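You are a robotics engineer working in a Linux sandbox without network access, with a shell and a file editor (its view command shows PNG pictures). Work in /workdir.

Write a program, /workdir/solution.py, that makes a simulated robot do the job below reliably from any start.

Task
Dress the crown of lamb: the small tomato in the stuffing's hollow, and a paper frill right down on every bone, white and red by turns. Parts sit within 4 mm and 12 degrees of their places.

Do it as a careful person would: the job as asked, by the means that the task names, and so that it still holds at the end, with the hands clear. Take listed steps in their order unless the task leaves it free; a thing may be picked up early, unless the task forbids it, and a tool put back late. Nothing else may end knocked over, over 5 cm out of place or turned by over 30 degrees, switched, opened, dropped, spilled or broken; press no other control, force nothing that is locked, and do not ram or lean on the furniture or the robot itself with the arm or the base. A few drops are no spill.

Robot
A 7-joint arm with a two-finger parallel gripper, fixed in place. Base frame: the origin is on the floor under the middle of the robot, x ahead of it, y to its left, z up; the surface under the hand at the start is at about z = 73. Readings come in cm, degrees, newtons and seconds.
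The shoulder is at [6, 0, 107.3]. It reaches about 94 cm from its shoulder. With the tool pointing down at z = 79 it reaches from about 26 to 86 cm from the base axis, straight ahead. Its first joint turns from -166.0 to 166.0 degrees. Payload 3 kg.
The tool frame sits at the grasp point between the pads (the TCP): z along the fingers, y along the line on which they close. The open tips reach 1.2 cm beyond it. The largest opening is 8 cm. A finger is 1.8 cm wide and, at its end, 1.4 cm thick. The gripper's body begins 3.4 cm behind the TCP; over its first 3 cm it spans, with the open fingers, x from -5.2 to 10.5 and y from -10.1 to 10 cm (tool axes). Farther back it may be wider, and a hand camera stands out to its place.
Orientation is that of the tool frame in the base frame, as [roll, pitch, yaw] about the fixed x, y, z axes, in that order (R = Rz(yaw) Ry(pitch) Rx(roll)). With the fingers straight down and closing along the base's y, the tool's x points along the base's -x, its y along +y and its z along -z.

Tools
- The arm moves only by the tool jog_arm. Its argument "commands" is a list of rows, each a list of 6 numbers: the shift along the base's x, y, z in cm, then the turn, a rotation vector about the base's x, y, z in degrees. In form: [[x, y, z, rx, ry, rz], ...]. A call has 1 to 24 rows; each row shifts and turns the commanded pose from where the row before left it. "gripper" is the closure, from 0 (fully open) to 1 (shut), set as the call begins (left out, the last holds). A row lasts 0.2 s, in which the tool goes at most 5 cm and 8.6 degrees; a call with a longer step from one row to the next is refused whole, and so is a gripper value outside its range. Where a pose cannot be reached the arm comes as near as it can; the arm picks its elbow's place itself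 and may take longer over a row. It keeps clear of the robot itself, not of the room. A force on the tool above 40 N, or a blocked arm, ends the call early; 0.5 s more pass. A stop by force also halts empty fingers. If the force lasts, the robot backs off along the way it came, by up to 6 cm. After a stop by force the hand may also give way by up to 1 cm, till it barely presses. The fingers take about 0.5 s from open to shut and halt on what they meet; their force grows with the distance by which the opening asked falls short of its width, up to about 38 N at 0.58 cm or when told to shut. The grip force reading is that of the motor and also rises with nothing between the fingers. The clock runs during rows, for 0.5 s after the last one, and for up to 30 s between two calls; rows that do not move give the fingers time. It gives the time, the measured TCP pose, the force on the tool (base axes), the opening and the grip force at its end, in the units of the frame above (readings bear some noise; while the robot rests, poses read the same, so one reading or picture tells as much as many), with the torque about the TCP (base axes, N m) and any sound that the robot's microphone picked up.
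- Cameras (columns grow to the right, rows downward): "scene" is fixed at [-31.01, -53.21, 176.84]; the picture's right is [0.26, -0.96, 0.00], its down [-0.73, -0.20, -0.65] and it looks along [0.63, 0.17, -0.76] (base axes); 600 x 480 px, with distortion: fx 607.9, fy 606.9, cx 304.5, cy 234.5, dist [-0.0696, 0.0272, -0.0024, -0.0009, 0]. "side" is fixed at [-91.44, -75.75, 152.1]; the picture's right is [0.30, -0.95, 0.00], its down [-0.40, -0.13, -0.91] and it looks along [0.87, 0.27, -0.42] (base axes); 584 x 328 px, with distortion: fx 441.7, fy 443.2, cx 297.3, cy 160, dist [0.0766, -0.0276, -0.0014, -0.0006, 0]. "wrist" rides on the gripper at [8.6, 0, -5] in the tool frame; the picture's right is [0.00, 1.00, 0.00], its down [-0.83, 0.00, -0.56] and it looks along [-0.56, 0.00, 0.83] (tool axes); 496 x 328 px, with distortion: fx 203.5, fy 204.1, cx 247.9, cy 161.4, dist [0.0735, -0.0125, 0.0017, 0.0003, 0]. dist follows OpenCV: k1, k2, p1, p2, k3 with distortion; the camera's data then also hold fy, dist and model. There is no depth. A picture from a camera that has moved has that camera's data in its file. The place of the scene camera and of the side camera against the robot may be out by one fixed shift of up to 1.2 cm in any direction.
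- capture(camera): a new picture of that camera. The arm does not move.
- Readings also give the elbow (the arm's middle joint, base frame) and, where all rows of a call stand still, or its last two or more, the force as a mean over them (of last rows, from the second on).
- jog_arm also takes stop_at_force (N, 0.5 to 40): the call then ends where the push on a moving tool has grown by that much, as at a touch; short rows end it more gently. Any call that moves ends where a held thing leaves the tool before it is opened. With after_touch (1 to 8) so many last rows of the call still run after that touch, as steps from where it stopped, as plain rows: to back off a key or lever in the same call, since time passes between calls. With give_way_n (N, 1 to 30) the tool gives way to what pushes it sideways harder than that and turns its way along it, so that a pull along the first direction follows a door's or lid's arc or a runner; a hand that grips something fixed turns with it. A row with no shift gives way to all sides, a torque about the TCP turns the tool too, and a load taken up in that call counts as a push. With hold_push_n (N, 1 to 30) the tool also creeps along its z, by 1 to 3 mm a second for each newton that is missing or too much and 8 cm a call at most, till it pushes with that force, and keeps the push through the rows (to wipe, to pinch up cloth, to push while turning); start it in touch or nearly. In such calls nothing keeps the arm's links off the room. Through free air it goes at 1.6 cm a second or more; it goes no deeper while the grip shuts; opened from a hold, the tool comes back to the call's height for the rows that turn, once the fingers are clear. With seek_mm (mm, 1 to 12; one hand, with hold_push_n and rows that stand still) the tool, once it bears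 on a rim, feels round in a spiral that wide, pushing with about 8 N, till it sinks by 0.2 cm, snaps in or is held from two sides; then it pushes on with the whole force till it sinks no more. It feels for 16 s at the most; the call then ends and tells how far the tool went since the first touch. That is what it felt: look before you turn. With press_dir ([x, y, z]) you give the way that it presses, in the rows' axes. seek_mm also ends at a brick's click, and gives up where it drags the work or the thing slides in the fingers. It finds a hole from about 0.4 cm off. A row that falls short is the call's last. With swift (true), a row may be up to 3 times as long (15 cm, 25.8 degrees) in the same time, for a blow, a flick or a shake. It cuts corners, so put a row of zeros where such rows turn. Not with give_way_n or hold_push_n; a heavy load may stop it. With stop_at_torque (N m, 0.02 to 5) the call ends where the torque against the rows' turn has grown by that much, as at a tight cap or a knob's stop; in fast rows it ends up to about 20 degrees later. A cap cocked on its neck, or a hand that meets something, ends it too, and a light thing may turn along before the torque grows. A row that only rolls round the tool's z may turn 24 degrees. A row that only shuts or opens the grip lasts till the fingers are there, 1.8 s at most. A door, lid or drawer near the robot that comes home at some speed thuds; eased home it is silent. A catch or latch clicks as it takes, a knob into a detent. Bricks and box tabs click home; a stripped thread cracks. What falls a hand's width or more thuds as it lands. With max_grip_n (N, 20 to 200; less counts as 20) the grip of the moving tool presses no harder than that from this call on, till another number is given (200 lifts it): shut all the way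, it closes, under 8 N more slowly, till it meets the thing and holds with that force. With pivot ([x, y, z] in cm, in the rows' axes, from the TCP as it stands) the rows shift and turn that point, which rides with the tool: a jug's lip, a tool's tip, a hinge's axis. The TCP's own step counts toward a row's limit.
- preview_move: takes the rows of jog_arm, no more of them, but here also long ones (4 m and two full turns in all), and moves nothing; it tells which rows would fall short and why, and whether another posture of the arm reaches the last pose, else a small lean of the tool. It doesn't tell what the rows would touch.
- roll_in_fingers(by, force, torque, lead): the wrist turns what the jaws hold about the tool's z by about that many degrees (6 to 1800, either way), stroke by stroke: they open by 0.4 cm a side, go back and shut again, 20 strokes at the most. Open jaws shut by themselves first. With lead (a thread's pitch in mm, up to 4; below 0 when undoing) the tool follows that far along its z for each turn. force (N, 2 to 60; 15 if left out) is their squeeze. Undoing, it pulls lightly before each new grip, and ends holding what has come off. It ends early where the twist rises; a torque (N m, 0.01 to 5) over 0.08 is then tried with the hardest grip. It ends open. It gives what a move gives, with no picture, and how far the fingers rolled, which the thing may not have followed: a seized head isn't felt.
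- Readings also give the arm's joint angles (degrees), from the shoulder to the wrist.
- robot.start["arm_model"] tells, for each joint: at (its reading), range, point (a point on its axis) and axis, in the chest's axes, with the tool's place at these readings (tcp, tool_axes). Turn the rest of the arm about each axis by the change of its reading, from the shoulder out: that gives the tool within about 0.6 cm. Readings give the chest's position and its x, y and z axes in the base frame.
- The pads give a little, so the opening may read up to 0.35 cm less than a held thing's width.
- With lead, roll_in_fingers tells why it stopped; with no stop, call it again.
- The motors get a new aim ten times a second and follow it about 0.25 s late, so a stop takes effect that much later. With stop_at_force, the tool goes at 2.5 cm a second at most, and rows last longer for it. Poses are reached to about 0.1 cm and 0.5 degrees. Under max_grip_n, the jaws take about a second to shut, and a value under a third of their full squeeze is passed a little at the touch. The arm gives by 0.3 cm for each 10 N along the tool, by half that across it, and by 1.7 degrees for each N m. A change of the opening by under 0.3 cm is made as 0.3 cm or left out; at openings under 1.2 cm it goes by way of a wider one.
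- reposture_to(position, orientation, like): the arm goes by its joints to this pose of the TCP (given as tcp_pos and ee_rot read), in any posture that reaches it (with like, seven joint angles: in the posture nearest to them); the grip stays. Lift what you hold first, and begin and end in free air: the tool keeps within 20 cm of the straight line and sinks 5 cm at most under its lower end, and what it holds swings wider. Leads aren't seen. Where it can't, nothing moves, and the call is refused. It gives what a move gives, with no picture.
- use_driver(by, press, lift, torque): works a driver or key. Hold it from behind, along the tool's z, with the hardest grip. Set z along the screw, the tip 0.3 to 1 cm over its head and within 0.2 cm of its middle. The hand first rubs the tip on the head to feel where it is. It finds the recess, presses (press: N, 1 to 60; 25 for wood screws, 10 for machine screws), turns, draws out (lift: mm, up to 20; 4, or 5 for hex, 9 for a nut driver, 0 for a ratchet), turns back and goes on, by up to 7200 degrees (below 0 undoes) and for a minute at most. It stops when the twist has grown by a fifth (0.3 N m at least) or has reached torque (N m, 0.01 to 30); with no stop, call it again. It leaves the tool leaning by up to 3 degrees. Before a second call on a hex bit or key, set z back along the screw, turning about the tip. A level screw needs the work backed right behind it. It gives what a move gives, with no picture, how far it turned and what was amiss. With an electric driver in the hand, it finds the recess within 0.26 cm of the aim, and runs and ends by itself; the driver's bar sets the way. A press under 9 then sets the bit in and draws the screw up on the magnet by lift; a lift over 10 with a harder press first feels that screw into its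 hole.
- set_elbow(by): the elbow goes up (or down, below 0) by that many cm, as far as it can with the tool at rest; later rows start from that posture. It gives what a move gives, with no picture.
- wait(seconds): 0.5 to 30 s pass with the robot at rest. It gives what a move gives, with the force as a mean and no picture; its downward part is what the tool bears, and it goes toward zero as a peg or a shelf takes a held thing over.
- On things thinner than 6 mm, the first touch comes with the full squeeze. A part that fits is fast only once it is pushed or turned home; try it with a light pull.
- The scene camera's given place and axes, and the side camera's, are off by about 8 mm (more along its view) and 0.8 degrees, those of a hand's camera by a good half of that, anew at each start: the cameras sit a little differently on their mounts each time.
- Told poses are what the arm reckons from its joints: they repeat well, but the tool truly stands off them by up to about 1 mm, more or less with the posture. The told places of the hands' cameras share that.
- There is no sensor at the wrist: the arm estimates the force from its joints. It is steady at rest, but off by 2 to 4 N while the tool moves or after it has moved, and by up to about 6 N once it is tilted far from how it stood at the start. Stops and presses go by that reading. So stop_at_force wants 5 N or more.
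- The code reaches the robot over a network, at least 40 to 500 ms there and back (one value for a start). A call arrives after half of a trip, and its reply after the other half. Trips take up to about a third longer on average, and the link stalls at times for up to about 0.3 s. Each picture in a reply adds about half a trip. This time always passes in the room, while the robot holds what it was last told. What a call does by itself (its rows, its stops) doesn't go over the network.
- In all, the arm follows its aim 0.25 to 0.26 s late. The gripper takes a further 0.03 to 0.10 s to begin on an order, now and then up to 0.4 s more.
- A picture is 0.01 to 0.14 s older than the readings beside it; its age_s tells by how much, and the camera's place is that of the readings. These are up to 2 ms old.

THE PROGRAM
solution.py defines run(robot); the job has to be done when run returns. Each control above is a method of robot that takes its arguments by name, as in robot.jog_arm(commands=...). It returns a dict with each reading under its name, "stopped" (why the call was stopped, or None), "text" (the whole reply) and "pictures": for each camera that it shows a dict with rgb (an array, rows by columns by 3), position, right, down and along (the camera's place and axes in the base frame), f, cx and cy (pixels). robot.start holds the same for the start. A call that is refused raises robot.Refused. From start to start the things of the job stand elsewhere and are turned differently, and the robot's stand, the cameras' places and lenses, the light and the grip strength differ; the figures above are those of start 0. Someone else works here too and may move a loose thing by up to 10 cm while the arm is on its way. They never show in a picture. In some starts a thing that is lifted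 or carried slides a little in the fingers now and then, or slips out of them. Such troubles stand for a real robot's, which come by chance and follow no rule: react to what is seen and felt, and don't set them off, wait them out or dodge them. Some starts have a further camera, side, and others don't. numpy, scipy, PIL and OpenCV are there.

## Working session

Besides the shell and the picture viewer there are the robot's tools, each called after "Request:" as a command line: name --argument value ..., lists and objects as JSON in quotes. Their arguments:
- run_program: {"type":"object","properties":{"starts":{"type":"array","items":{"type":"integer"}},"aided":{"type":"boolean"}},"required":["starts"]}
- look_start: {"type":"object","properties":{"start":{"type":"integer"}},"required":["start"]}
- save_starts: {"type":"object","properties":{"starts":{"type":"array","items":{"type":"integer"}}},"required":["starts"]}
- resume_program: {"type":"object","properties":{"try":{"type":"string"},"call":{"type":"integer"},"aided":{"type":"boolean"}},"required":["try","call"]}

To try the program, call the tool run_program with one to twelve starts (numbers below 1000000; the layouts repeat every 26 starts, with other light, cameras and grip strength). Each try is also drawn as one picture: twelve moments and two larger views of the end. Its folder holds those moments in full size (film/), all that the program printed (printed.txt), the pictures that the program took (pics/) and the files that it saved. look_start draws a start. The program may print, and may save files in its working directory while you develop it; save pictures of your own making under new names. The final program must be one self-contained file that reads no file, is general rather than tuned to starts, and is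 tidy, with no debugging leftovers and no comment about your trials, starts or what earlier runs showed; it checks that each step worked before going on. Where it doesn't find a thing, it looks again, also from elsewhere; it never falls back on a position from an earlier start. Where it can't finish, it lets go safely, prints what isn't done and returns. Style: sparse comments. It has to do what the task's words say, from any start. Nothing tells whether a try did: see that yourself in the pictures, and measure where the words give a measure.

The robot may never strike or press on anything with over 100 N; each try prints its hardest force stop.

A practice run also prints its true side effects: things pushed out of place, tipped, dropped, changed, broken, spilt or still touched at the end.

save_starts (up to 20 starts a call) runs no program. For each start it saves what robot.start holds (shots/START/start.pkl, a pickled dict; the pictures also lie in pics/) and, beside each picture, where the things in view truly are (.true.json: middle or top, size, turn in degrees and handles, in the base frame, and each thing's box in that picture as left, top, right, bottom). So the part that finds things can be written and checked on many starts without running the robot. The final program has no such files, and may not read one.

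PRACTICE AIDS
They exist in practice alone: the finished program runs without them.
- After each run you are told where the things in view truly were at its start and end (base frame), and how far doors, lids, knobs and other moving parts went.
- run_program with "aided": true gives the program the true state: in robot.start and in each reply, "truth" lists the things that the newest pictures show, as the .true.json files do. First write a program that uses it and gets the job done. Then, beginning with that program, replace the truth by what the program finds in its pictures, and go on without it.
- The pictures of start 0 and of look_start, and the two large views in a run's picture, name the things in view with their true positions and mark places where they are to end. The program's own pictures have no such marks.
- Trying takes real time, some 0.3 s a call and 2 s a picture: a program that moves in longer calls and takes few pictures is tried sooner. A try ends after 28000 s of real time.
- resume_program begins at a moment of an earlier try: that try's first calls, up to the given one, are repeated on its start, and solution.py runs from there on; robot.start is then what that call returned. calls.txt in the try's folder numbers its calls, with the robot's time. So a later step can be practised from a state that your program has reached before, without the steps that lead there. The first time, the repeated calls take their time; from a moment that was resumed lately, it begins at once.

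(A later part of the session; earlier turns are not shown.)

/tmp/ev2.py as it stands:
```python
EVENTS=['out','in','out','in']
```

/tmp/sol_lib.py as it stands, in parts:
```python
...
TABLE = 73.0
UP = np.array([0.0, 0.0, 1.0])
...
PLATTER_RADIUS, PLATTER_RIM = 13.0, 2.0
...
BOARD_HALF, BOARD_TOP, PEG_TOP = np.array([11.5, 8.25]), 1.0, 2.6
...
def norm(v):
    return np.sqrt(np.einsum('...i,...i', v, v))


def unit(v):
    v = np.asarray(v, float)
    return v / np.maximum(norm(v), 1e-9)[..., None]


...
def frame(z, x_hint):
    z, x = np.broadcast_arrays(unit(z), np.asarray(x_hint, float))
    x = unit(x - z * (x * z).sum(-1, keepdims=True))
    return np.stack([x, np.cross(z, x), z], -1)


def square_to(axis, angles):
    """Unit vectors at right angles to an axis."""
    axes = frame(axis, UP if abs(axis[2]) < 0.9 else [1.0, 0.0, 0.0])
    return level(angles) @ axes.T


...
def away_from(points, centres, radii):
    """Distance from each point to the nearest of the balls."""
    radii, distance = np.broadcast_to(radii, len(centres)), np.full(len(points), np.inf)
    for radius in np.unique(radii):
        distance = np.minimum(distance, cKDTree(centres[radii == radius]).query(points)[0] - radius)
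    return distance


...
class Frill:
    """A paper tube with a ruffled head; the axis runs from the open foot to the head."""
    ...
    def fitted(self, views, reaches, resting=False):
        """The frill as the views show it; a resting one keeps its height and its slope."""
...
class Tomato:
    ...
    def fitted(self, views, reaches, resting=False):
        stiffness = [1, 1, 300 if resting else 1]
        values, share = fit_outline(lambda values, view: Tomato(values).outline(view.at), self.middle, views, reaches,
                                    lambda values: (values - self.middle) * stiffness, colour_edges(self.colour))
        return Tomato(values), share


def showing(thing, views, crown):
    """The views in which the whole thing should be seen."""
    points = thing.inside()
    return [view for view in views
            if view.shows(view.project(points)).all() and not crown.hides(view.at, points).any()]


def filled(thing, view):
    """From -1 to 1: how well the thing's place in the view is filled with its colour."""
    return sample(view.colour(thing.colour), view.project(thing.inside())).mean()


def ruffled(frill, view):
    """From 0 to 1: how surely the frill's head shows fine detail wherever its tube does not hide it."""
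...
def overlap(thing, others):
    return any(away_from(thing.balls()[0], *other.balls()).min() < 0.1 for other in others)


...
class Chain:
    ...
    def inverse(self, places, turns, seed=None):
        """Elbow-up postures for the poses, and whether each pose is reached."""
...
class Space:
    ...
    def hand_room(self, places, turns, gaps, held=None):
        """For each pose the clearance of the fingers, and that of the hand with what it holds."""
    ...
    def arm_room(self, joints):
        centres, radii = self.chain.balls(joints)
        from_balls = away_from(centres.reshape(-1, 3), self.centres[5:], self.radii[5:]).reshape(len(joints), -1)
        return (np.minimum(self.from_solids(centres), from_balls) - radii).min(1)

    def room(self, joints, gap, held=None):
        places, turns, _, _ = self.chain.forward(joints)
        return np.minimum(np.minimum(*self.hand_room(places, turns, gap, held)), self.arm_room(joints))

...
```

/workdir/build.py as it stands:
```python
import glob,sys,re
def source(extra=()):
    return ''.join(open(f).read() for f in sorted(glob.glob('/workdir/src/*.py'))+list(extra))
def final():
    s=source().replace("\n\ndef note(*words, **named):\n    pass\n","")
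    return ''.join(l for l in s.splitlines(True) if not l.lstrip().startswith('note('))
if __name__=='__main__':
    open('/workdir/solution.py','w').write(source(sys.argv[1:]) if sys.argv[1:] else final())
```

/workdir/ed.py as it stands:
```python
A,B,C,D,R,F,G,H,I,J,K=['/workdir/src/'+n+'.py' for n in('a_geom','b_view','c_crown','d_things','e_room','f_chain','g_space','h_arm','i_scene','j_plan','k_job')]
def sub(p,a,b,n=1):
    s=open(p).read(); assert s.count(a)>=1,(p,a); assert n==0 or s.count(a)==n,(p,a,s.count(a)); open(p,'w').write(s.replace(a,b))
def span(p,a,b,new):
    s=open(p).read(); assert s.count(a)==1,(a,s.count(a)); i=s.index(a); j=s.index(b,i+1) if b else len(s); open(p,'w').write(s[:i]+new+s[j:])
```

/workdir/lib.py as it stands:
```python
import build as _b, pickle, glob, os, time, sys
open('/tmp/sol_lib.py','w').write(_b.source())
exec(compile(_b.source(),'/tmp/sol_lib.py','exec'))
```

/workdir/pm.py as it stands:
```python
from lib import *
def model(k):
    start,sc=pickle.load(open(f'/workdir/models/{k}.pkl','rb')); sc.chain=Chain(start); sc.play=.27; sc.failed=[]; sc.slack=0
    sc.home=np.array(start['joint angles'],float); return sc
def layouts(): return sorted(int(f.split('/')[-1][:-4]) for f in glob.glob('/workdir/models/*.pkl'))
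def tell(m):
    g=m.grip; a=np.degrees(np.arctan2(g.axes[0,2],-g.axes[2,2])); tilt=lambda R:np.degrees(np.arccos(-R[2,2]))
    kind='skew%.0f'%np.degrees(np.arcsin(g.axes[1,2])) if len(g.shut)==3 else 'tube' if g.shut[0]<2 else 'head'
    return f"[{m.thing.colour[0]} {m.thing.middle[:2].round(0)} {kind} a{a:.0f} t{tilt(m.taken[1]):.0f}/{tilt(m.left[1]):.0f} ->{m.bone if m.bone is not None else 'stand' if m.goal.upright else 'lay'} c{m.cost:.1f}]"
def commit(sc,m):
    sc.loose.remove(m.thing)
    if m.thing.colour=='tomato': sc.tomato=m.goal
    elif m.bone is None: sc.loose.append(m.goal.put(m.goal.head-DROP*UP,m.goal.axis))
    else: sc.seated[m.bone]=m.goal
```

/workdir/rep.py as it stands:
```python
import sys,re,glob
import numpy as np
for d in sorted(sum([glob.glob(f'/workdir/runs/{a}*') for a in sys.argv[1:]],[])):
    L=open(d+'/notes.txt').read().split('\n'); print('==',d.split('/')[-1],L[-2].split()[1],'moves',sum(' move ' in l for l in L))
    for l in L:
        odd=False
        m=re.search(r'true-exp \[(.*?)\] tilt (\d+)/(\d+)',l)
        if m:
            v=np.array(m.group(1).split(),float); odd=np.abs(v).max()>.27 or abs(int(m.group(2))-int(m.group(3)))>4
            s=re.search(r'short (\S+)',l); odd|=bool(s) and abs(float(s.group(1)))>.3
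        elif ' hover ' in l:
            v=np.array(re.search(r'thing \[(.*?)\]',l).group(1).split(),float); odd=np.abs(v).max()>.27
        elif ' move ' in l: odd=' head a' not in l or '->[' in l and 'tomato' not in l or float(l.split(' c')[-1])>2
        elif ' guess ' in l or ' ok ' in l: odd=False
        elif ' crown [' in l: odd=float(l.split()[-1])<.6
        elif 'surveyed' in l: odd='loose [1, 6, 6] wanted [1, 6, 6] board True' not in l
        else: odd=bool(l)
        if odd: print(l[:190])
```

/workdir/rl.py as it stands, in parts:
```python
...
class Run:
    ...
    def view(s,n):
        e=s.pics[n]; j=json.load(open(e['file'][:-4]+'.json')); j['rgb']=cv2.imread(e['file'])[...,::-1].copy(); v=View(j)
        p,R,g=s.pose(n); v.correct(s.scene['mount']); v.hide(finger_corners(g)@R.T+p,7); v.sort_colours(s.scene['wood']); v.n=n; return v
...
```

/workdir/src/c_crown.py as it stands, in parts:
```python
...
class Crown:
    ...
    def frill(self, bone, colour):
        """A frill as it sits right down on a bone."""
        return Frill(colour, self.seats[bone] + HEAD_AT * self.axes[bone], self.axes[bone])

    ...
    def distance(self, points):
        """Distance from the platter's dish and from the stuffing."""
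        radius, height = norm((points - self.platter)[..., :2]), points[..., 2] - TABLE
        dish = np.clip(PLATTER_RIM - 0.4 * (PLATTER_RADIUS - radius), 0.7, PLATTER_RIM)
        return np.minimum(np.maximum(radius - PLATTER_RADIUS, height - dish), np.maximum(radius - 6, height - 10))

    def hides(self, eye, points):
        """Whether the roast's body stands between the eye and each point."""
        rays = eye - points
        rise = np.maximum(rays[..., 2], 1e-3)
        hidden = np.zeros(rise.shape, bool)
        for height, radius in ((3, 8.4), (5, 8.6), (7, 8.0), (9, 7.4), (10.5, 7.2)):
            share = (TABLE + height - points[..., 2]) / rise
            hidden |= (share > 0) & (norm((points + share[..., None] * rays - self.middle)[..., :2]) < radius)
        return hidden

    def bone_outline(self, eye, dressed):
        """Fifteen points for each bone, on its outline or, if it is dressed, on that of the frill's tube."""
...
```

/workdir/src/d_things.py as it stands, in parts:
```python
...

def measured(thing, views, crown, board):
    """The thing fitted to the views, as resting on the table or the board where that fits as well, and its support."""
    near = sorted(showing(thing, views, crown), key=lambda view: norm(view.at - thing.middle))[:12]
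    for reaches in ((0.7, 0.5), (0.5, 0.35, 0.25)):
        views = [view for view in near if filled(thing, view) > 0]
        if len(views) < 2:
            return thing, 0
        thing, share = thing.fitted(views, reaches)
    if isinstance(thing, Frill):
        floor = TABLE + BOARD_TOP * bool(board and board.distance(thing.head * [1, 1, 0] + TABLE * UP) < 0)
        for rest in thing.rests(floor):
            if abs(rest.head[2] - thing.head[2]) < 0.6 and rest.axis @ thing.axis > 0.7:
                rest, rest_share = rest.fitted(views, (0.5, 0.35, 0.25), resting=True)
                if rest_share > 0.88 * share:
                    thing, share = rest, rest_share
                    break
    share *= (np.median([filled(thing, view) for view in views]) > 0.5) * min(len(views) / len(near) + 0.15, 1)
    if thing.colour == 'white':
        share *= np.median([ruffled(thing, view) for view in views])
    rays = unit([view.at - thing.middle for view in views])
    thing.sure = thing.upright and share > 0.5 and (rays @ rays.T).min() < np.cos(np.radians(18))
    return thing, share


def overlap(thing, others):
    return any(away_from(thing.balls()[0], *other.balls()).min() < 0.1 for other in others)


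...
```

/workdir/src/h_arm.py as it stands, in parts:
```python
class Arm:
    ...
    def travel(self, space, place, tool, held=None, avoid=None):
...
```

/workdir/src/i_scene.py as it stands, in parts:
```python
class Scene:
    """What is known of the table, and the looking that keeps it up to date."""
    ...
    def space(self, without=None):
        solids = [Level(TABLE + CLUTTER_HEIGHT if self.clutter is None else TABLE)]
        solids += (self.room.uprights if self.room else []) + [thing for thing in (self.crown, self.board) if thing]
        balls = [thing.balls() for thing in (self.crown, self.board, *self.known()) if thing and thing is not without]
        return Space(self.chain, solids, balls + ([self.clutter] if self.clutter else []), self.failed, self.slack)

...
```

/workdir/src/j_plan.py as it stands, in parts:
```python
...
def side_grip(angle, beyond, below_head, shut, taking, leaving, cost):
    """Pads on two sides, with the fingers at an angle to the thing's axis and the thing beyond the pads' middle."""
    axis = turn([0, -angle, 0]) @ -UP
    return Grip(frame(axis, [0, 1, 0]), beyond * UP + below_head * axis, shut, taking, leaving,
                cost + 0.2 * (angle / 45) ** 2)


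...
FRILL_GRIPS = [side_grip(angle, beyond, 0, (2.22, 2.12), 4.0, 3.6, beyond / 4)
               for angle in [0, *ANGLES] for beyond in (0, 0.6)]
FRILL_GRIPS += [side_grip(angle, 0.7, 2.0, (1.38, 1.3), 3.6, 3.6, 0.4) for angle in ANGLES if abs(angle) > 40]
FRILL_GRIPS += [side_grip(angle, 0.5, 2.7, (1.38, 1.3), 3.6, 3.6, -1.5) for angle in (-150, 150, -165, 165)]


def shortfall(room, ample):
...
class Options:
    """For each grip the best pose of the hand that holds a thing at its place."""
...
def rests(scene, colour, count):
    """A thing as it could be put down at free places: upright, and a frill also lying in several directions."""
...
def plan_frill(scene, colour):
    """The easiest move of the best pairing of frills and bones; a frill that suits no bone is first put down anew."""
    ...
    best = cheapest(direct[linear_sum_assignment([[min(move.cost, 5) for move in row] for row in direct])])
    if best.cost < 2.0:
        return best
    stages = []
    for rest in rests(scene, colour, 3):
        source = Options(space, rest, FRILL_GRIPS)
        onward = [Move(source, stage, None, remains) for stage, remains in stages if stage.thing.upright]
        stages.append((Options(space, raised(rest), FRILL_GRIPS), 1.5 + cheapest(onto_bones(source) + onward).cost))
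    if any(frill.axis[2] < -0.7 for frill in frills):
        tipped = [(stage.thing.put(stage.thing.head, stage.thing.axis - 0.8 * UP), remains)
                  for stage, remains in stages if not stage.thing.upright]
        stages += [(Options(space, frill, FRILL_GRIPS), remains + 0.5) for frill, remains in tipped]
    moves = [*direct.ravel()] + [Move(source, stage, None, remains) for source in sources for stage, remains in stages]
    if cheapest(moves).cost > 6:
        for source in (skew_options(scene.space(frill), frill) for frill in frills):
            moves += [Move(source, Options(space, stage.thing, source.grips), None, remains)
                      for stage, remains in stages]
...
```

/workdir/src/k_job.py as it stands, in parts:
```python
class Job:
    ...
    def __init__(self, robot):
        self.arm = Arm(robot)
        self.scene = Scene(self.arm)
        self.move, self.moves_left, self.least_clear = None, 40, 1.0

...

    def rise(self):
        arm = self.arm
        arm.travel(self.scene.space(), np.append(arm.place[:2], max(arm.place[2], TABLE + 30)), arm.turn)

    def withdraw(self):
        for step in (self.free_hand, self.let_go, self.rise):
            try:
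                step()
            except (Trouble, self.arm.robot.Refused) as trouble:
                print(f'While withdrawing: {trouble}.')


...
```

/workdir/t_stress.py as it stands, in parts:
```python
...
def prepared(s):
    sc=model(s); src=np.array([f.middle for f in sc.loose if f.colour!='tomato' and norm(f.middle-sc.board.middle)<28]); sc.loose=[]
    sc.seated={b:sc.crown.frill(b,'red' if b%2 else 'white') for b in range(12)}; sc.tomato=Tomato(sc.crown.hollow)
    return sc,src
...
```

```bash
cd /workdir && python rep.py 035 | grep -v "row 1[0-9]: the force\|board True clutter xx" | cut -c1-150 | awk '!seen[substr($0,index($0,$3))]++' | head -150
```

```text
== 035_start0 t4370/3162 moves 20
  71 t86/72 SAB {3: 'out', 6: 'in', 12: 'out', 11: 'in'}
   call 146 jog_arm None at [40.23, -60.19, 94.94] ['heard: thud']
 136 t244/176 SAB out [ 40.23 -60.19  94.94]
 136 t244/176 TROUBLE a thing slipped out of the fingers
 226 t360/254   examined white [ 42.6 -68.   74.3] [-0.5   0.85  0.17] 0.66
 226 t360/254 surveyed loose [0, 4, 6] wanted [0, 4, 6] board True clutter 716
   call 282 jog_arm None at [41.93, -53.84, 94.95] ['heard: thud']
 271 t458/318 SAB in [ 41.93 -53.84  94.95]
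 362 t577/393   examined white [ 42.6 -68.1  74.1] [-0.51  0.85  0.12] 0.64
 435 t696/489   examined white [ 27.  -74.6  74.9] [-0.07  0.08  0.99] 0.38
 453 t726/502   examined white [ 10.4 -65.6  74. ] [ 0.37  0.22 -0.9 ] 0.37
 473 t761/517   examined white [  7.2 -80.   74.1] [-0.2  -0.47 -0.86] 0.34
 490 t788/529   examined white [ 15.9 -70.2  76.5] [ 0.3  -0.66  0.68] 0.22
 510 t818/544   examined white [ 21.1 -65.   75.4] [-0.  0. -1.] 0.23
 529 t853/560   examined white [ 57.  -60.2  76. ] [-0.64 -0.75 -0.17] 0.26
 537 t867/568   examined white [  0.6 -75.9  74.1] [-0.16  0.5  -0.85] 0.27
 546 t883/576 surveyed loose [0, 1, 6] wanted [0, 2, 6] board True clutter 1043
 546 t883/580 move white [ 42.6 -68.1  74.1] ax[-0.51  0.85  0.12] head a-90 t7/7 ->[  2.8 -49.1  74.2] c4.0
 570 t931/606   examined white [  3.1 -49.1  74.1] [0.52 0.84 0.12] 0.65
   call 588 jog_arm stopped in row 5: the force on the tool changed  at [40.77, -56.51, 90.26] []
   call 589 jog_arm stopped in row 4: the force on the tool changed  at [40.7, -56.43, 89.99] []
   call 590 jog_arm None at [40.33, -57.85, 95.5] ['heard: thud']
 586 t968/633 TROUBLE a frill did not go down
 674 t1091/722   examined white [  2.1 -47.7  74.1] [ 0.99 -0.    0.12] 0.66
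 682 t1105/728   examined white [ 37.7 -57.   75.9] [ 0.67  0.65 -0.36] 0.48
 682 t1105/729 surveyed loose [0, 2, 6] wanted [0, 2, 6] board True clutter 789
 727 t1245/863 SAB in [ 49.67 -49.36  94.9 ]
 810 t1351/948   examined white [ 37.7 -57.   75.9] [ 0.67  0.66 -0.35] 0.53
 896 t1466/1020 surveyed loose [0, 1, 4] wanted [0, 1, 5] board True clutter 1141
   call 909 jog_arm None at [52.94, -38.44, 94.99] ['heard: thud']
 901 t1515/1067 SAB out [ 52.94 -38.44  94.99]
 987 t1629/1149   examined red [ 54.6 -36.9  75.1] [0.77 0.63 0.12] 0.54
 994 t1641/1156   examined white [ 37.8 -57.1  75.9] [ 0.67  0.65 -0.36] 0.56
1084 t1766/1238 surveyed loose [0, 1, 4] wanted [0, 1, 5] board True clutter 1058
1126 t1925/1411 hover thing [ 0.05 -0.06  0.28] seen [ 0.04 -0.15  0.29] share 0.67 fill 0.99
1126 t1931/1414 gripped true-exp [-0.15  0.07  0.17] tilt 72/83 gap 2.38 f 10.3
   call 1138 jog_arm stopped in row 7: the force on the tool changed  at [52.9, -49.72, 91.39] []
   call 1139 jog_arm stopped in row 3: the force on the tool changed  at [52.75, -49.68, 91.14] []
1137 t1949/1433 TROUBLE a frill missed its bone
1226 t2080/1536   examined red [  2.7 -47.8  74.1] [ 0.99 -0.    0.12] 0.66
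1232 t2090/1543   examined white [ 38.1 -56.8  75.7] [ 0.69  0.64 -0.34] 0.51
1335 t2236/1644 surveyed loose [0, 1, 2] wanted [0, 1, 3] board True clutter 1041
1455 t2493/1891   examined white [ 37.8 -57.   75.9] [ 0.66  0.67 -0.35] 0.59
1579 t2675/2008 surveyed loose [0, 1, 0] wanted [0, 1, 1] board True clutter 1125
1657 t2814/2131   examined white [ 37.8 -57.   75.9] [ 0.67  0.67 -0.32] 0.52
1779 t3002/2245 surveyed loose [0, 1, 0] wanted [0, 1, 1] board True clutter 1097
1779 t3002/2273 move white [ 37.8 -57.   75.9] ax[ 0.67  0.67 -0.32] skew14 a137 t28/55 ->[  2.  -47.7  74.2] c12.2
1784 t3043/2290 gripped true-exp [-0.2  -0.1   0.11] tilt 115/109 gap 2.5 f 7.2
1800 t3066/2307   examined white [  1.8 -47.6  74.1] [ 0.99 -0.05  0.12] 0.61
2021 t3392/2520 surveyed loose [0, 0, 0] wanted [0, 0, 1] board True clutter 1058
2223 t3679/2693 surveyed loose [0, 0, 0] wanted [0, 0, 1] board True clutter 1108
2401 t3920/2863 surveyed loose [0, 0, 0] wanted [0, 0, 1] board True clutter 1062
2562 t4129/3004 surveyed loose [0, 0, 0] wanted [0, 0, 1] board True clutter 999
2743 t4370/3162 surveyed loose [0, 0, 0] wanted [0, 0, 1] board True clutter 1143
== 035_start14 t3864/2755 moves 17
  76 t107/76   examined red [79.  39.5 75.4] [-0.  0.  1.] 0.46
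  76 t107/77 SAB {6: 'out', 2: 'in', 3: 'out', 12: 'in'}
 130 t227/156 SAB in [70.1  10.42 94.92]
 214 t335/228   examined red [79.  39.5 75.4] [0. 0. 1.] 0.5
 249 t388/270   examined white [ 71.7 -24.2  75.6] [-0.13  0.53  0.83] 0.33
 294 t465/320   examined white [ 60.8 -41.8  74.5] [ 0.34 -0.35 -0.87] 0.3
 301 t475/325   examined white [ 54.2 -41.7  74. ] [-0.47 -0.26 -0.84] 0.22
 308 t483/329   examined white [ 54.1 -29.   75.3] [-0.11  0.24 -0.96] 0.27
 315 t496/335   examined white [ 71.7 -23.7  74.9] [-0.07  0.15  0.99] 0.38
 381 t613/388 surveyed loose [0, 4, 6] wanted [0, 5, 6] board True clutter 1185
   call 393 jog_arm None at [64.52, -5.86, 94.88] ['heard: thud']
 385 t642/407 SAB out [64.52 -5.86 94.88]
 466 t745/481   examined white [ 66.  -12.3  74.1] [-0.31  0.94  0.12] 0.67
 473 t758/487   examined white [ 72.2 -23.4  75. ] [-0.37 -0.12  0.92] 0.31
 482 t772/493   examined white [ 53.9 -28.1  75.2] [-0.07  0.29 -0.95] 0.26
 546 t878/566   examined white [ 82.4 -48.8  74.9] [-0.03  0.95  0.32] 0.4
 555 t892/573   examined white [ 61.5 -41.6  74.3] [-0.05 -0.58 -0.82] 0.24
 562 t901/578   examined white [ 54.3 -41.7  74. ] [-0.08 -0.5  -0.86] 0.29
 594 t951/609   examined white [ 61.4 -29.6  75.2] [ 0.66  0.2  -0.73] 0.22
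 603 t967/616   examined white [ 61.2 -21.7  74. ] [ 0.15  0.56 -0.82] 0.25
 609 t976/621   examined white [ 54.  -27.4  74.3] [-0.25 -0.52 -0.82] 0.23
 621 t999/631   examined white [81.6  2.1 75.4] [ 0. -0. -1.] 0.23
 631 t1016/639   examined white [ 71.8 -36.8  74.9] [-0.07 -0.12 -0.99] 0.28
 639 t1029/645   examined white [ 53.8 -20.1  74.1] [ 0.02 -0.52 -0.85] 0.29
 639 t1029/646 surveyed loose [0, 4, 6] wanted [0, 5, 6] board True clutter 1304
   call 693 jog_arm None at [53.11, 13.95, 95.52] ['heard: thud']
 680 t1137/722 SAB out [53.11 13.95 95.52]
 768 t1243/802   examined white [ 66.  -12.4  74.1] [-0.29  0.95  0.12] 0.65
 778 t1262/811   examined red [79.  39.5 75.4] [-0.  0.  1.] 0.48
 786 t1274/818   examined white [51.1 15.3 74.2] [-0.82  0.56  0.11] 0.62
 795 t1292/826   examined white [ 71.7 -23.5  77.5] [-0.02  0.02 -1.  ] 0.42
 795 t1292/826 surveyed loose [0, 3, 6] wanted [0, 3, 6] board True clutter 522
 813 t1325/857 move white [ 66.  -12.4  74.1] ax[-0.29  0.95  0.12] head a-75 t8/8 ->[36.9 29.2 74.2] c4.9
 838 t1375/887   examined white [36.7 29.3 74.1] [ 0.99 -0.04  0.12] 0.64
   call 902 jog_arm None at [67.23, 2.38, 94.94] ['heard: thud']
 895 t1571/1101 SAB in [67.23  2.38 94.94]
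 986 t1688/1185   examined white [ 71.3 -22.6  77.5] [ 0.1  -0.71 -0.7 ] 0.37
1059 t1821/1290   examined white [ 82.9 -49.3  73.4] [ 0.13  0.98 -0.12] 0.34
1073 t1841/1303   examined white [ 55.2 -41.6  75.7] [-0.43  0.6  -0.67] 0.28
1090 t1871/1321   examined white [ 53.8 -20.9  75.4] [ 0.  0. -1.] 0.24
1099 t1885/1332   examined white [ 61.  -41.6  74.4] [-0.07 -0.59 -0.81] 0.25
1107 t1896/1339   examined white [ 53.1 -42.7  74.4] [ 0.15  0.63 -0.76] 0.26
1127 t1926/1359   examined white [ 53.  -27.7  74.2] [ 0.44 -0.37 -0.82] 0.23
1148 t1969/1384 surveyed loose [0, 0, 3] wanted [0, 1, 4] board True clutter 1322
1306 t2231/1577   examined white [ 71.9 -23.8  74.8] [-0.19  0.13  0.97] 0.47
1444 t2445/1705 surveyed loose [0, 1, 0] wanted [0, 1, 1] board True clutter 1184
1528 t2595/1843   examined red [71.4 -1.4 75.7] [-0.54  0.74 -0.4 ] 0.86
1535 t2604/1849   examined white [ 71.8 -23.3  76.4] [-0.16 -0.12 -0.98] 0.33
1568 t2656/1890   examined white [ 82.9 -48.6  74.1] [0.11 0.99 0.12] 0.34
1615 t2741/1960   examined white [ 71.3 -37.4  76.7] [ 0.12  0.17 -0.98] 0.44
1615 t2741/1960 surveyed loose [0, 1, 1] wanted [0, 1, 1] board True clutter 1082
1615 t2741/1966 move white [ 71.3 -37.4  76.7] ax[ 0.12  0.17 -0.98] tube a-150 t42/30 ->[ 37.2 -28.8  75.3] c5.7
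1621 t2760/1975 hover thing [ -0.06 -35.87   1.07] seen [ -0.15 -35.79   1.08] share 0.72 fill 1.0
1621 t2761/1975 TROUBLE a thing is no longer where it was
1702 t2874/2062   examined white [ 71.7 -23.2  75.5] [-0.11 -0.06  0.99] 0.43
1789 t3004/2141 surveyed loose [0, 1, 0] wanted [0, 1, 1] board True clutter 1135
1863 t3137/2272   examined white [ 71.  -23.4  74.7] [ 0.27 -0.1   0.96] 0.43
2009 t3379/2418 surveyed loose [0, 1, 0] wanted [0, 1, 1] board True clutter 1124
2154 t3631/2635   examined white [ 71.5 -23.5  78.3] [-0.03  0.04 -1.  ] 0.39
2164 t3651/2644   examined white [ 82.9 -49.   73.7] [ 0.1   0.99 -0.07] 0.36
2173 t3667/2653   examined white [ 61.3 -28.2  75.4] [-0.  0. -1.] 0.32
2194 t3704/2672   examined white [ 54.8 -41.1  75.1] [-0.53  0.58 -0.62] 0.24
2213 t3744/2691   examined white [ 54.  -35.3  75.4] [ 0.09  0.17 -0.98] 0.34
2223 t3762/2701   examined white [ 82.8 -48.8  74.1] [0.04 0.99 0.12] 0.27
2233 t3780/2711   examined white [ 61.2 -35.3  75.4] [ 0.  0. -1.] 0.3
2241 t3794/2718   examined white [ 61.7 -43.2  74. ] [ 0.11  0.52 -0.85] 0.3
2251 t3813/2729   examined white [ 61.4 -20.9  75.1] [-0.22  0.35 -0.91] 0.22
2274 t3864/2755 surveyed loose [0, 0, 0] wanted [0, 1, 1] board True clutter 981
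== 035_start20 t5210/3970 moves 21
  80 t126/87   examined red [36.3 67.  76.4] [-0. -0.  1.] 0.52
  80 t126/87 SAB {9: 'out', 12: 'in', 2: 'out', 10: 'in'}
   call 146 jog_arm None at [51.34, 56.14, 94.91] ['heard: thud']
 136 t265/179 SAB out [51.34 56.14 94.91]
 221 t383/257   examined red [36.3 67.  76.4] [-0. -0.  1.] 0.53
 230 t401/264   examined white [52.3 58.5 74.1] [-0.06  0.99  0.12] 0.59
 230 t401/264 surveyed loose [0, 5, 6] wanted [0, 5, 6] board True clutter 903
 291 t536/351 gripped true-exp [-0.25 -0.02  0.32] tilt 0/0 gap 2.41 f 9.2
 303 t547/359 arrived true-exp [-0.38  0.01  0.37] tilt 16/16 gap 2.41 f 7.7
   call 304 jog_arm stopped in row 7: the force on the tool changed  at [48.29, 36.48, 91.5] []
   call 306 jog_arm stopped in row 8: the force on the tool changed  at [48.66, 36.76, 89.68] []
   call 307 jog_arm stopped in row 3: the force on the tool changed  at [48.74, 36.76, 89.52] []
 391 t694/454   examined red [36.4 67.  76.4] [-0.  0.  1.] 0.52
 400 t710/461   examined white [52.2 58.5 74.3] [-0.07  0.98  0.18] 0.65
 400 t710/462 surveyed loose [0, 2, 6] wanted [0, 2, 6] board True clutter 925
 420 t748/504 move white [52.2 58.5 74.3] ax[-0.07  0.98  0.18] skew34 a81 t6/2 ->[55.6  4.  74.2] c6.8
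 443 t813/534   examined white [56.1  4.2 74.1] [-0.76  0.64  0.12] 0.61
   call 457 jog_arm None at [62.8, 51.39, 95.44] ['heard: thud']
 447 t842/550 SAB out [62.8  51.39 95.44]
 535 t967/629   examined red [26.4 66.3 75.4] [ 0. -0.  1.] 0.64
 543 t981/636   examined red [36.4 67.  76.4] [0. 0. 1.] 0.54
 553 t1003/646   examined white [90.7 17.2 77.1] [ 0.17 -0.07 -0.98] 0.47
 553 t1003/646 surveyed loose [0, 1, 6] wanted [0, 1, 6] board True clutter 920
 557 t1057/721 SAB in [50.5  47.71 95.02]
 641 t1184/809   examined red [51.1 53.9 75.7] [ 0.29 -0.86 -0.41] 0.65
```

```bash
cd /workdir && python rep.py 035_start20 035_start7 | grep -v "row 1[0-9]: the force\|examined white.* 0.[23][0-9]*$\|examined red.*ax\|surveyed" | cut -c1-150 | sed -n '20,200p'
```

```text
 447 t842/550 SAB out [62.8  51.39 95.44]
 447 t842/550 TROUBLE a thing slipped out of the fingers
 535 t967/629   examined red [26.4 66.3 75.4] [ 0. -0.  1.] 0.64
 543 t981/636   examined red [36.4 67.  76.4] [0. 0. 1.] 0.54
 553 t1003/646   examined white [90.7 17.2 77.1] [ 0.17 -0.07 -0.98] 0.47
 557 t1057/721 SAB in [50.5  47.71 95.02]
 557 t1057/721 TROUBLE a thing slipped out of the fingers
 641 t1184/809   examined red [51.1 53.9 75.7] [ 0.29 -0.86 -0.41] 0.65
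 677 t1250/859   examined white [81.5 27.1 77.5] [ 0.04 -0.24 -0.97] 0.49
   call 706 jog_arm None at [58.5, 39.63, 94.98] ['heard: thud, thud']
 697 t1362/998 SAB in [58.5  39.63 94.98]
 697 t1362/998 TROUBLE a thing slipped out of the fingers
 783 t1485/1083   examined red [36.4 67.  76.4] [-0.  0.  1.] 0.49
 791 t1500/1090   examined red [51.1 53.8 75.7] [ 0.32 -0.84 -0.43] 0.76
 801 t1523/1100   examined red [59.5 33.8 76.4] [-0.23  0.59 -0.77] 0.68
1038 t1995/1463 move red [59.5 33.8 76.4] ax[-0.23  0.59 -0.77] tube a-165 t54/43 ->[54.1  4.2 75.3] c6.9
1061 t2073/1509   examined red [53.   3.2 74.1] [0.59 0.8  0.12] 0.75
1064 t2086/1517 gripped true-exp [-0.18 -0.03 -0.28] tilt 83/83 gap 2.41 f 6.6
1157 t2256/1666   examined red [50.7 53.6 75.6] [ 0.31 -0.85 -0.42] 0.73
1172 t2294/1683   examined white [90.8 16.5 77.1] [ 0.09  0.4  -0.91] 0.4
1181 t2313/1692   examined white [81.5 26.2 77.7] [ 0.01  0.22 -0.98] 0.41
1430 t2791/2022   examined red [50.7 53.6 75.7] [ 0.31 -0.85 -0.42] 0.74
1440 t2808/2031   examined white [65.1 53.3 75.4] [ 0. -0. -1.] 0.45
1519 t2967/2182   examined red [50.7 53.6 75.7] [ 0.31 -0.85 -0.43] 0.76
1557 t3041/2236   examined white [91.  16.9 75.3] [ 0.32  0.08 -0.94] 0.41
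1707 t3327/2436 move red [50.7 53.6 75.7] ax[ 0.31 -0.85 -0.43] skew-0 a140 t25/57 ->[54.   4.  74.2] c13.2
1713 t3377/2466 TROUBLE no free way leads there
1802 t3516/2567   examined red [53.8  6.8 74.1] [ 0.44 -0.89  0.12] 0.72
1935 t3776/2734   examined white [90.9 17.  77.1] [ 0.07  0.1  -0.99] 0.5
1935 t3776/2802 move red [53.8  6.8 74.1] ax[ 0.44 -0.89  0.12] head a60 t23/60 ->[24.9 41.4 75.6] c2.6
1958 t3853/2845   examined red [24.9 41.4 75.4] [0. 0. 1.] 0.57
2054 t4070/3096   examined white [91.  17.  76.7] [-0.02  0.08 -1.  ] 0.45
2437 t4771/3620   examined white [81.7 26.6 75. ] [-0.12  0.11  0.99] 0.45
2517 t4930/3757   examined white [65.2 53.3 75.4] [-0. -0. -1.] 0.42
2671 t5210/3969   examined white [65.1 53.2 75.4] [-0. -0. -1.] 0.46
== 035_start7 t3258/2298 moves 20
  69 t112/76 SAB {4: 'out', 7: 'in', 5: 'out', 3: 'in'}
   call 144 jog_arm None at [74.42, 1.63, 94.94] ['heard: thud, thud']
 137 t295/194 SAB in [74.42  1.63 94.94]
 137 t295/194 TROUBLE a thing slipped out of the fingers
 222 t437/276   examined white [69.8 -2.8 75.6] [ 0.64  0.72 -0.26] 0.49
   call 234 jog_arm None at [74.29, -5.78, 94.91] ['heard: thud']
 227 t469/294 SAB out [74.29 -5.78 94.91]
 227 t469/294 TROUBLE a thing slipped out of the fingers
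 310 t606/369   examined white [ 76.  -12.4  74.1] [-0.22  0.97  0.12] 0.57
 318 t622/376   examined white [69.8 -2.8 75.6] [ 0.59  0.76 -0.28] 0.45
   call 330 jog_arm None at [74.36, -5.48, 94.98] ['heard: thud']
 322 t654/394 SAB out [74.36 -5.48 94.98]
 322 t654/394 TROUBLE a thing slipped out of the fingers
 404 t784/476   examined white [ 76.  -12.4  74.1] [-0.22  0.97  0.12] 0.64
 413 t803/485   examined white [ 75.9 -12.5  74.1] [-0.26  0.96  0.12] 0.61
 459 t903/538   examined white [69.8 -2.8 75.6] [ 0.6   0.73 -0.32] 0.47
 614 t1243/778 move white [ 76.  -12.4  74.1] ax[-0.22  0.97  0.12] skew-75 a-54 t8/8 ->[ 47.2 -27.6  74.2] c7.6
 638 t1331/821   examined white [ 47.1 -27.6  74.3] [-0.53 -0.83  0.17] 0.57
 762 t1734/1231 move red [81.4 45.2 75.4] ax[-0. -0.  1.] skew7 a53 t53/53 ->[ 46.4 -29.   75.6] c3.7
 784 t1816/1273   examined red [ 46.4 -29.   75.4] [0. 0. 1.] 0.47
 883 t2057/1480   examined white [ 79.7 -12.1  74.1] [-0.55  0.83  0.12] 0.55
1003 t2324/1654   examined white [ 81.8 -37.2  76.6] [-0.18 -0.01 -0.98] 0.4
1084 t2513/1752 move white [ 79.7 -12.1  74.1] ax[-0.55  0.83  0.12] head a-90 t10/7 ->[ 49.2 -28.4  74.2] c5.5
1108 t2575/1785   examined white [ 49.3 -28.4  74.1] [-0.49  0.86  0.12] 0.64
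1205 t2753/1899   examined white [69.8 -2.9 75.4] [ 0.6   0.78 -0.16] 0.45
1283 t2919/2034   examined white [69.8 -2.9 75.4] [ 0.61  0.79 -0.1 ] 0.42
1291 t2936/2043   examined white [81.3 11.8 74.1] [-0.36  0.93  0.12] 0.5
1375 t3114/2176   examined white [69.9 -2.9 75.5] [ 0.62  0.76 -0.22] 0.44
1375 t3114/2204 move white [69.9 -2.9 75.5] ax[ 0.62  0.76 -0.22] skew16 a126 t25/43 ->[ 46.8 -27.   74.2] c10.9
1378 t3156/2229 gripped true-exp [0.09 0.07 0.04] tilt 115/103 gap 2.52 f 7.1
1397 t3183/2249   examined white [ 46.4 -27.1  74.2] [0.99 0.04 0.16] 0.59
```

View /workdir/runs/035_start14/film.png

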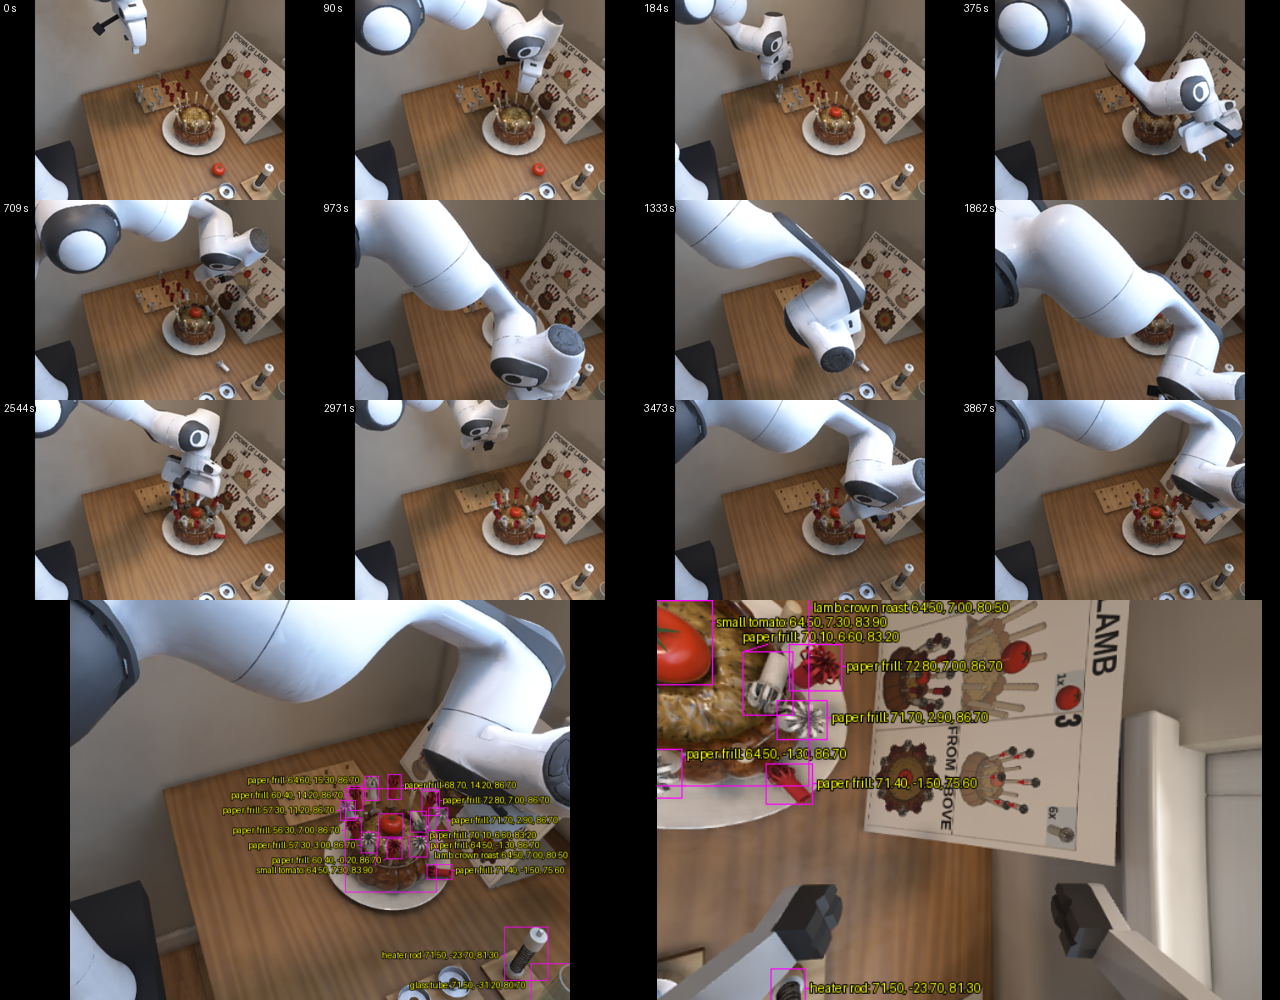

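```bash
cd /workdir && cat > /tmp/e2.py <<'E'
import sys; sys.path.insert(0,'/workdir')
from ed import *
sub(C,"""        return hidden

    def bone_outline""","""        return hidden & (points[..., 2] < TABLE + 8.5)

    def bone_outline""")
span(D,"def measured(","def overlap(",'''def settled(frill, share, views, crown, board):
    """The frill as resting on the table or the board if that fits as well; one with nothing to rest on counts less."""
    floor = TABLE + BOARD_TOP * bool(board and board.distance(frill.head * [1, 1, 0] + TABLE * UP) < 0)
    for rest in frill.rests(floor):
        if abs(rest.head[2] - frill.head[2]) < 0.6 and rest.axis @ frill.axis > 0.7:
            fit, fit_share = rest.fitted(views, (0.5, 0.35, 0.25), resting=True)
            if fit_share > 0.88 * share:
                return fit, fit_share
            if rest.axis @ frill.axis > 0.98:
                return frill, share
    on_platter = norm((frill.middle - crown.platter)[:2]) < PLATTER_RADIUS + 2.5
    return frill, share * (1 if on_platter or board and board.distance(frill.middle) < 3 else 0.75)


def measured(thing, views, crown, board):
    """The thing fitted to the views, and its support."""
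    near = sorted(showing(thing, views, crown), key=lambda view: norm(view.at - thing.middle))[:12]
    for reaches in ((0.7, 0.5), (0.5, 0.35, 0.25)):
        views = [view for view in near if filled(thing, view) > 0]
        if len(views) < 2:
            return thing, 0
        thing, share = thing.fitted(views, reaches)
    if isinstance(thing, Frill):
        thing, share = settled(thing, share, views, crown, board)
    share *= (np.median([filled(thing, view) for view in views]) > 0.5) * min(len(views) / len(near) + 0.15, 1)
    if thing.colour == 'white':
        share *= np.median([ruffled(thing, view) for view in views])
    rays = unit([view.at - thing.middle for view in views])
    thing.sure = thing.upright and share > 0.5 and (rays @ rays.T).min() < np.cos(np.radians(18))
    return thing, share


''')
sub(J,"""for angle in (-150, 150, -165, 165)]
""","""for angle in (-150, 150, -165, 165)]
FRILL_GRIPS += [side_grip(angle, 0.9, 3.0, (1.38, 1.3), 3.0, 3.0, 0) for angle in (-135, 135, -120, 120, -105, 105)]
""")
span(K,"    def rise(self):","    def withdraw(",'''    def go_home(self):
        self.arm.travel(self.scene.space(), *self.home)

''')
sub(K,"self.let_go, self.rise)","self.let_go, self.go_home)")
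sub(K,"""        self.scene = Scene(self.arm)
""","""        self.scene, self.home = Scene(self.arm), (self.arm.place, self.arm.turn)
""")
E
python /tmp/e2.py; cat > /tmp/t_c.py <<'E'
import sys; sys.path.insert(0,'/workdir')
from pm import *
from t_stress import prepared
import copy
def case(s,mid,ax,col='white'):
    for slack in (0,.2,.4,.6):
        sc,src=prepared(s); sc.slack=slack
        ax=unit(ax); f=Frill(col,np.array(mid)+1.6*ax,ax)
        d=[b for b in range(12) if (b%2==1)==(col=='red')]; b=d[0]; del sc.seated[b]; sc.loose=[f]
        t0=time.time(); m=plan_frill(sc,col); src=Options(sc.space(f),f,FRILL_GRIPS)
        print(s,mid,slack,tell(m),np.isfinite(src.costs).nonzero()[0],round(time.time()-t0),sc.crown.values[:2].round(1),flush=True)
        if np.isfinite(m.cost): break
case(20,[65.1,53.2,75.4],[0,0,-1])
case(14,[71.4,-1.4,75.7],[-.54,.74,-.4])
case(0,[37.8,-57,75.9],[.67,.66,-.35])
case(7,[69.8,-2.8,75.6],[.6,.73,-.32])
case(20,[50.7,53.6,75.7],[.31,-.85,-.42])
case(20,[59.5,33.8,76.4],[-.23,.59,-.77])
E
python /tmp/t_c.py
```

```text
20 [65.1, 53.2, 75.4] 0 [w [65. 53.] head a0 t180/16 ->0 cinf] [] 18 [54.8 43.4]
20 [65.1, 53.2, 75.4] 0.2 [w [65. 53.] head a0 t180/16 ->0 cinf] [] 17 [54.8 43.4]
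20 [65.1, 53.2, 75.4] 0.4 [w [65. 53.] head a0 t180/16 ->0 cinf] [] 17 [54.8 43.4]
20 [65.1, 53.2, 75.4] 0.6 [w [65. 53.] head a0 t180/16 ->0 cinf] [] 18 [54.8 43.4]
14 [71.4, -1.4, 75.7] 0 [w [71. -1.] head a0 t114/16 ->0 cinf] [] 22 [64.5  7.2]
14 [71.4, -1.4, 75.7] 0.2 [w [71. -1.] head a0 t114/16 ->0 cinf] [52] 23 [64.5  7.2]
14 [71.4, -1.4, 75.7] 0.4 [w [71. -1.] head a0 t114/16 ->0 cinf] [48 52] 24 [64.5  7.2]
14 [71.4, -1.4, 75.7] 0.6 [w [71. -1.] head a0 t114/16 ->0 cinf] [48 52] 24 [64.5  7.2]
0 [37.8, -57, 75.9] 0 [w [ 38. -57.] head a0 t110/16 ->0 cinf] [52] 23 [ 43.6 -47.7]
0 [37.8, -57, 75.9] 0.2 [w [ 38. -57.] head a0 t110/16 ->0 cinf] [48 52] 24 [ 43.6 -47.7]
0 [37.8, -57, 75.9] 0.4 [w [ 38. -57.] skew14 a135 t24/52 ->lay c11.2] [48 52] 25 [ 43.6 -47.7]
7 [69.8, -2.8, 75.6] 0 [w [70. -3.] head a0 t109/16 ->0 cinf] [52] 26 [74.4  7. ]
7 [69.8, -2.8, 75.6] 0.2 [w [70. -3.] head a0 t109/16 ->0 cinf] [52 54] 26 [74.4  7. ]
7 [69.8, -2.8, 75.6] 0.4 [w [70. -3.] head a0 t109/16 ->0 cinf] [51 52 54] 26 [74.4  7. ]
7 [69.8, -2.8, 75.6] 0.6 [w [70. -3.] skew17 a132 t25/49 ->lay c13.0] [48 51 52 54] 25 [74.4  7. ]
20 [50.7, 53.6, 75.7] 0 [w [51. 54.] head a0 t115/16 ->0 cinf] [] 22 [54.8 43.4]
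20 [50.7, 53.6, 75.7] 0.2 [w [51. 54.] head a0 t115/16 ->0 cinf] [] 23 [54.8 43.4]
20 [50.7, 53.6, 75.7] 0.4 [w [51. 54.] head a0 t115/16 ->0 cinf] [] 24 [54.8 43.4]
20 [50.7, 53.6, 75.7] 0.6 [w [51. 54.] skew7 a139 t25/56 ->lay c12.8] [52] 24 [54.8 43.4]
20 [59.5, 33.8, 76.4] 0 [w [60. 34.] tube a-165 t54/43 ->lay c6.9] [50] 27 [54.8 43.4]
```

```bash
cd /workdir && python - <<'E'
from ed import *
sub(J,"frill.axis[2] < -0.7 for frill in frills","frill.axis[2] < -0.15 for frill in frills")
E
python /tmp/t_c.py 2>&1 | cut -c1-110; cat > /tmp/t_d.py <<'E'
import sys; sys.path.insert(0,'/workdir')
from pm import *
from t_stress import prepared
sc,src=prepared(20); ax=-UP; f=Frill('white',np.array([65.1,53.2,75.4])+1.6*ax,ax)
print([(u.distance(f.middle).round(1),u.normal.round(2),u.ends) for u in sc.room.uprights])
sp=sc.space(); print(away_from(f.middle[None],*sc.clutter))
for gi in range(48,58):
    g=FRILL_GRIPS[gi]; spins=np.arange(0,360,7.5)
    turns=frame(f.axis,square_to(f.axis,spins))@g.axes.T; places=f.head-turns@g.head
    r=np.min([sp.hand_room(places+d*UP,turns,g.taking) for d in (0,1.2,3,7)],0); k=r.min(0).argmax()
    q,ok=sc.chain.inverse(places,turns)
    print(gi,r[:,k].round(2),ok[k],sp.arm_room(q)[k].round(1))
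E
python /tmp/t_d.py
```

```text
20 [65.1, 53.2, 75.4] 0 [w [65. 53.] head a0 t180/16 ->0 cinf] [] 20 [54.8 43.4]
20 [65.1, 53.2, 75.4] 0.2 [w [65. 53.] head a0 t180/16 ->0 cinf] [] 20 [54.8 43.4]
20 [65.1, 53.2, 75.4] 0.4 [w [65. 53.] head a0 t180/16 ->0 cinf] [] 20 [54.8 43.4]
20 [65.1, 53.2, 75.4] 0.6 [w [65. 53.] head a0 t180/16 ->0 cinf] [] 21 [54.8 43.4]
14 [71.4, -1.4, 75.7] 0 [w [71. -1.] head a0 t114/16 ->0 cinf] [] 27 [64.5  7.2]
14 [71.4, -1.4, 75.7] 0.2 [w [71. -1.] tube a-135 t21/25 ->lay c7.4] [52] 27 [64.5  7.2]
0 [37.8, -57, 75.9] 0 [w [ 38. -57.] tube a-135 t25/11 ->lay c6.0] [52] 5 [ 43.6 -47.7]
7 [69.8, -2.8, 75.6] 0 [w [70. -3.] tube a-135 t29/11 ->lay c7.8] [52] 29 [74.4  7. ]
20 [50.7, 53.6, 75.7] 0 [w [51. 54.] head a0 t115/16 ->0 cinf] [] 25 [54.8 43.4]
20 [50.7, 53.6, 75.7] 0.2 [w [51. 54.] head a0 t115/16 ->0 cinf] [] 24 [54.8 43.4]
20 [50.7, 53.6, 75.7] 0.4 [w [51. 54.] head a0 t115/16 ->0 cinf] [] 25 [54.8 43.4]
20 [50.7, 53.6, 75.7] 0.6 [w [51. 54.] tube a-135 t31/11 ->lay c9.5] [52] 26 [54.8 43.4]
20 [59.5, 33.8, 76.4] 0 [w [60. 34.] tube a-165 t54/43 ->lay c6.9] [50] 27 [54.8 43.4]
[(np.float64(2.1), array([-0.69, -0.55,  0.47]), (np.float64(-33.0), np.float64(11.5))), (np.float64(43.0), array([ 0.71, -0.71,  0.  ]), (-inf, inf)), (np.float64(26.7), array([-0.71, -0.7 ,  0.  ]), (-inf, inf))]
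[27.80069686]
48 [-0.17 -2.71] False -9.1
49 [-0.44 -3.34] True 0.5
50 [ 0.63 -1.5 ] False -8.9
51 [ 0.53 -2.49] False -8.4
52 [-0.19 -3.25] False -2.6
53 [-0.19 -3.25] False -2.6
54 [-0.86 -3.24] False -5.5
55 [-0.86 -3.24] False -5.5
56 [-1.28 -2.55] False -6.0
57 [-1.8  -5.39] False -7.2
```

```bash
cd /workdir && grep -n -B6 -A8 "^ 291 t536" runs/035_start20/notes.txt | cut -c1-190; grep -n -B5 -A1 "^ 586 t968" runs/035_start0/notes.txt | cut -c1-190;  echo "EVENTS=['out','near','out','out']" > /tmp/ev2.py; python build.py dev/log.py dev/sab.py /tmp/ev2.py
```

```text
61- 270 t495/327 gripped true-exp [-0.06  0.13  0.01] tilt 0/0 gap 2.41 f 8.1
62- 281 t510/338 arrived true-exp [-0.12  0.01 -0.02] tilt 16/16 gap 2.41 f 8.5
63- 281 t510/338  ok stands clear 1.34
64- 286 t518/343 left true-exp [-0.03  0.11  0.  ] tilt 16/16 gap 3.59 f 0.0
65- 286 t518/344 move white [19.2 60.  75.4] ax[-0. -0.  1.] head a-38 t38/41 ->7 c0.4
66- 291 t528/348 hover thing [-0.02 -0.06  0.  ] seen [ 0.22 -0.3  -0.  ] share 0.53 fill 1.0
67: 291 t536/351 gripped true-exp [-0.25 -0.02  0.32] tilt 0/0 gap 2.41 f 9.2
68- 303 t547/359 arrived true-exp [-0.38  0.01  0.37] tilt 16/16 gap 2.41 f 7.7
69- 303 t547/359  ok stands clear 1.12
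70-   call 304 jog_arm stopped in row 7: the force on the tool changed  at [48.29, 36.48, 91.5] []
71-   call 306 jog_arm stopped in row 8: the force on the tool changed  at [48.66, 36.76, 89.68] []
72-   call 307 jog_arm stopped in row 3: the force on the tool changed  at [48.74, 36.76, 89.52] []
73- 303 t557/368 TROUBLE a frill did not go down
74- 328 t596/389 crown [54.74 43.4  15.09 54.77 43.4 ] [-0.35  0.32  0.29  0.11  0.15  0.16] 0.7
75- 328 t596/389  ok seat 3 white red -1.0 share 0.49 up 0.11 off 0.13
94- 586 t961/625 arrived true-exp [ 0.12 -0.08 -0.03] tilt 16/16 gap 2.38 f 7.9
95- 586 t961/625  ok stands clear 1.09
96-   call 588 jog_arm stopped in row 5: the force on the tool changed  at [40.77, -56.51, 90.26] []
97-   call 589 jog_arm stopped in row 4: the force on the tool changed  at [40.7, -56.43, 89.99] []
98-   call 590 jog_arm None at [40.33, -57.85, 95.5] ['heard: thud']
99: 586 t968/633 TROUBLE a frill did not go down
100- 613 t1006/656 crown [ 43.61 -47.73  14.72  43.59 -47.73] [ 0.    0.31  0.17 -0.03 -0.11  0.28] 0.71
```

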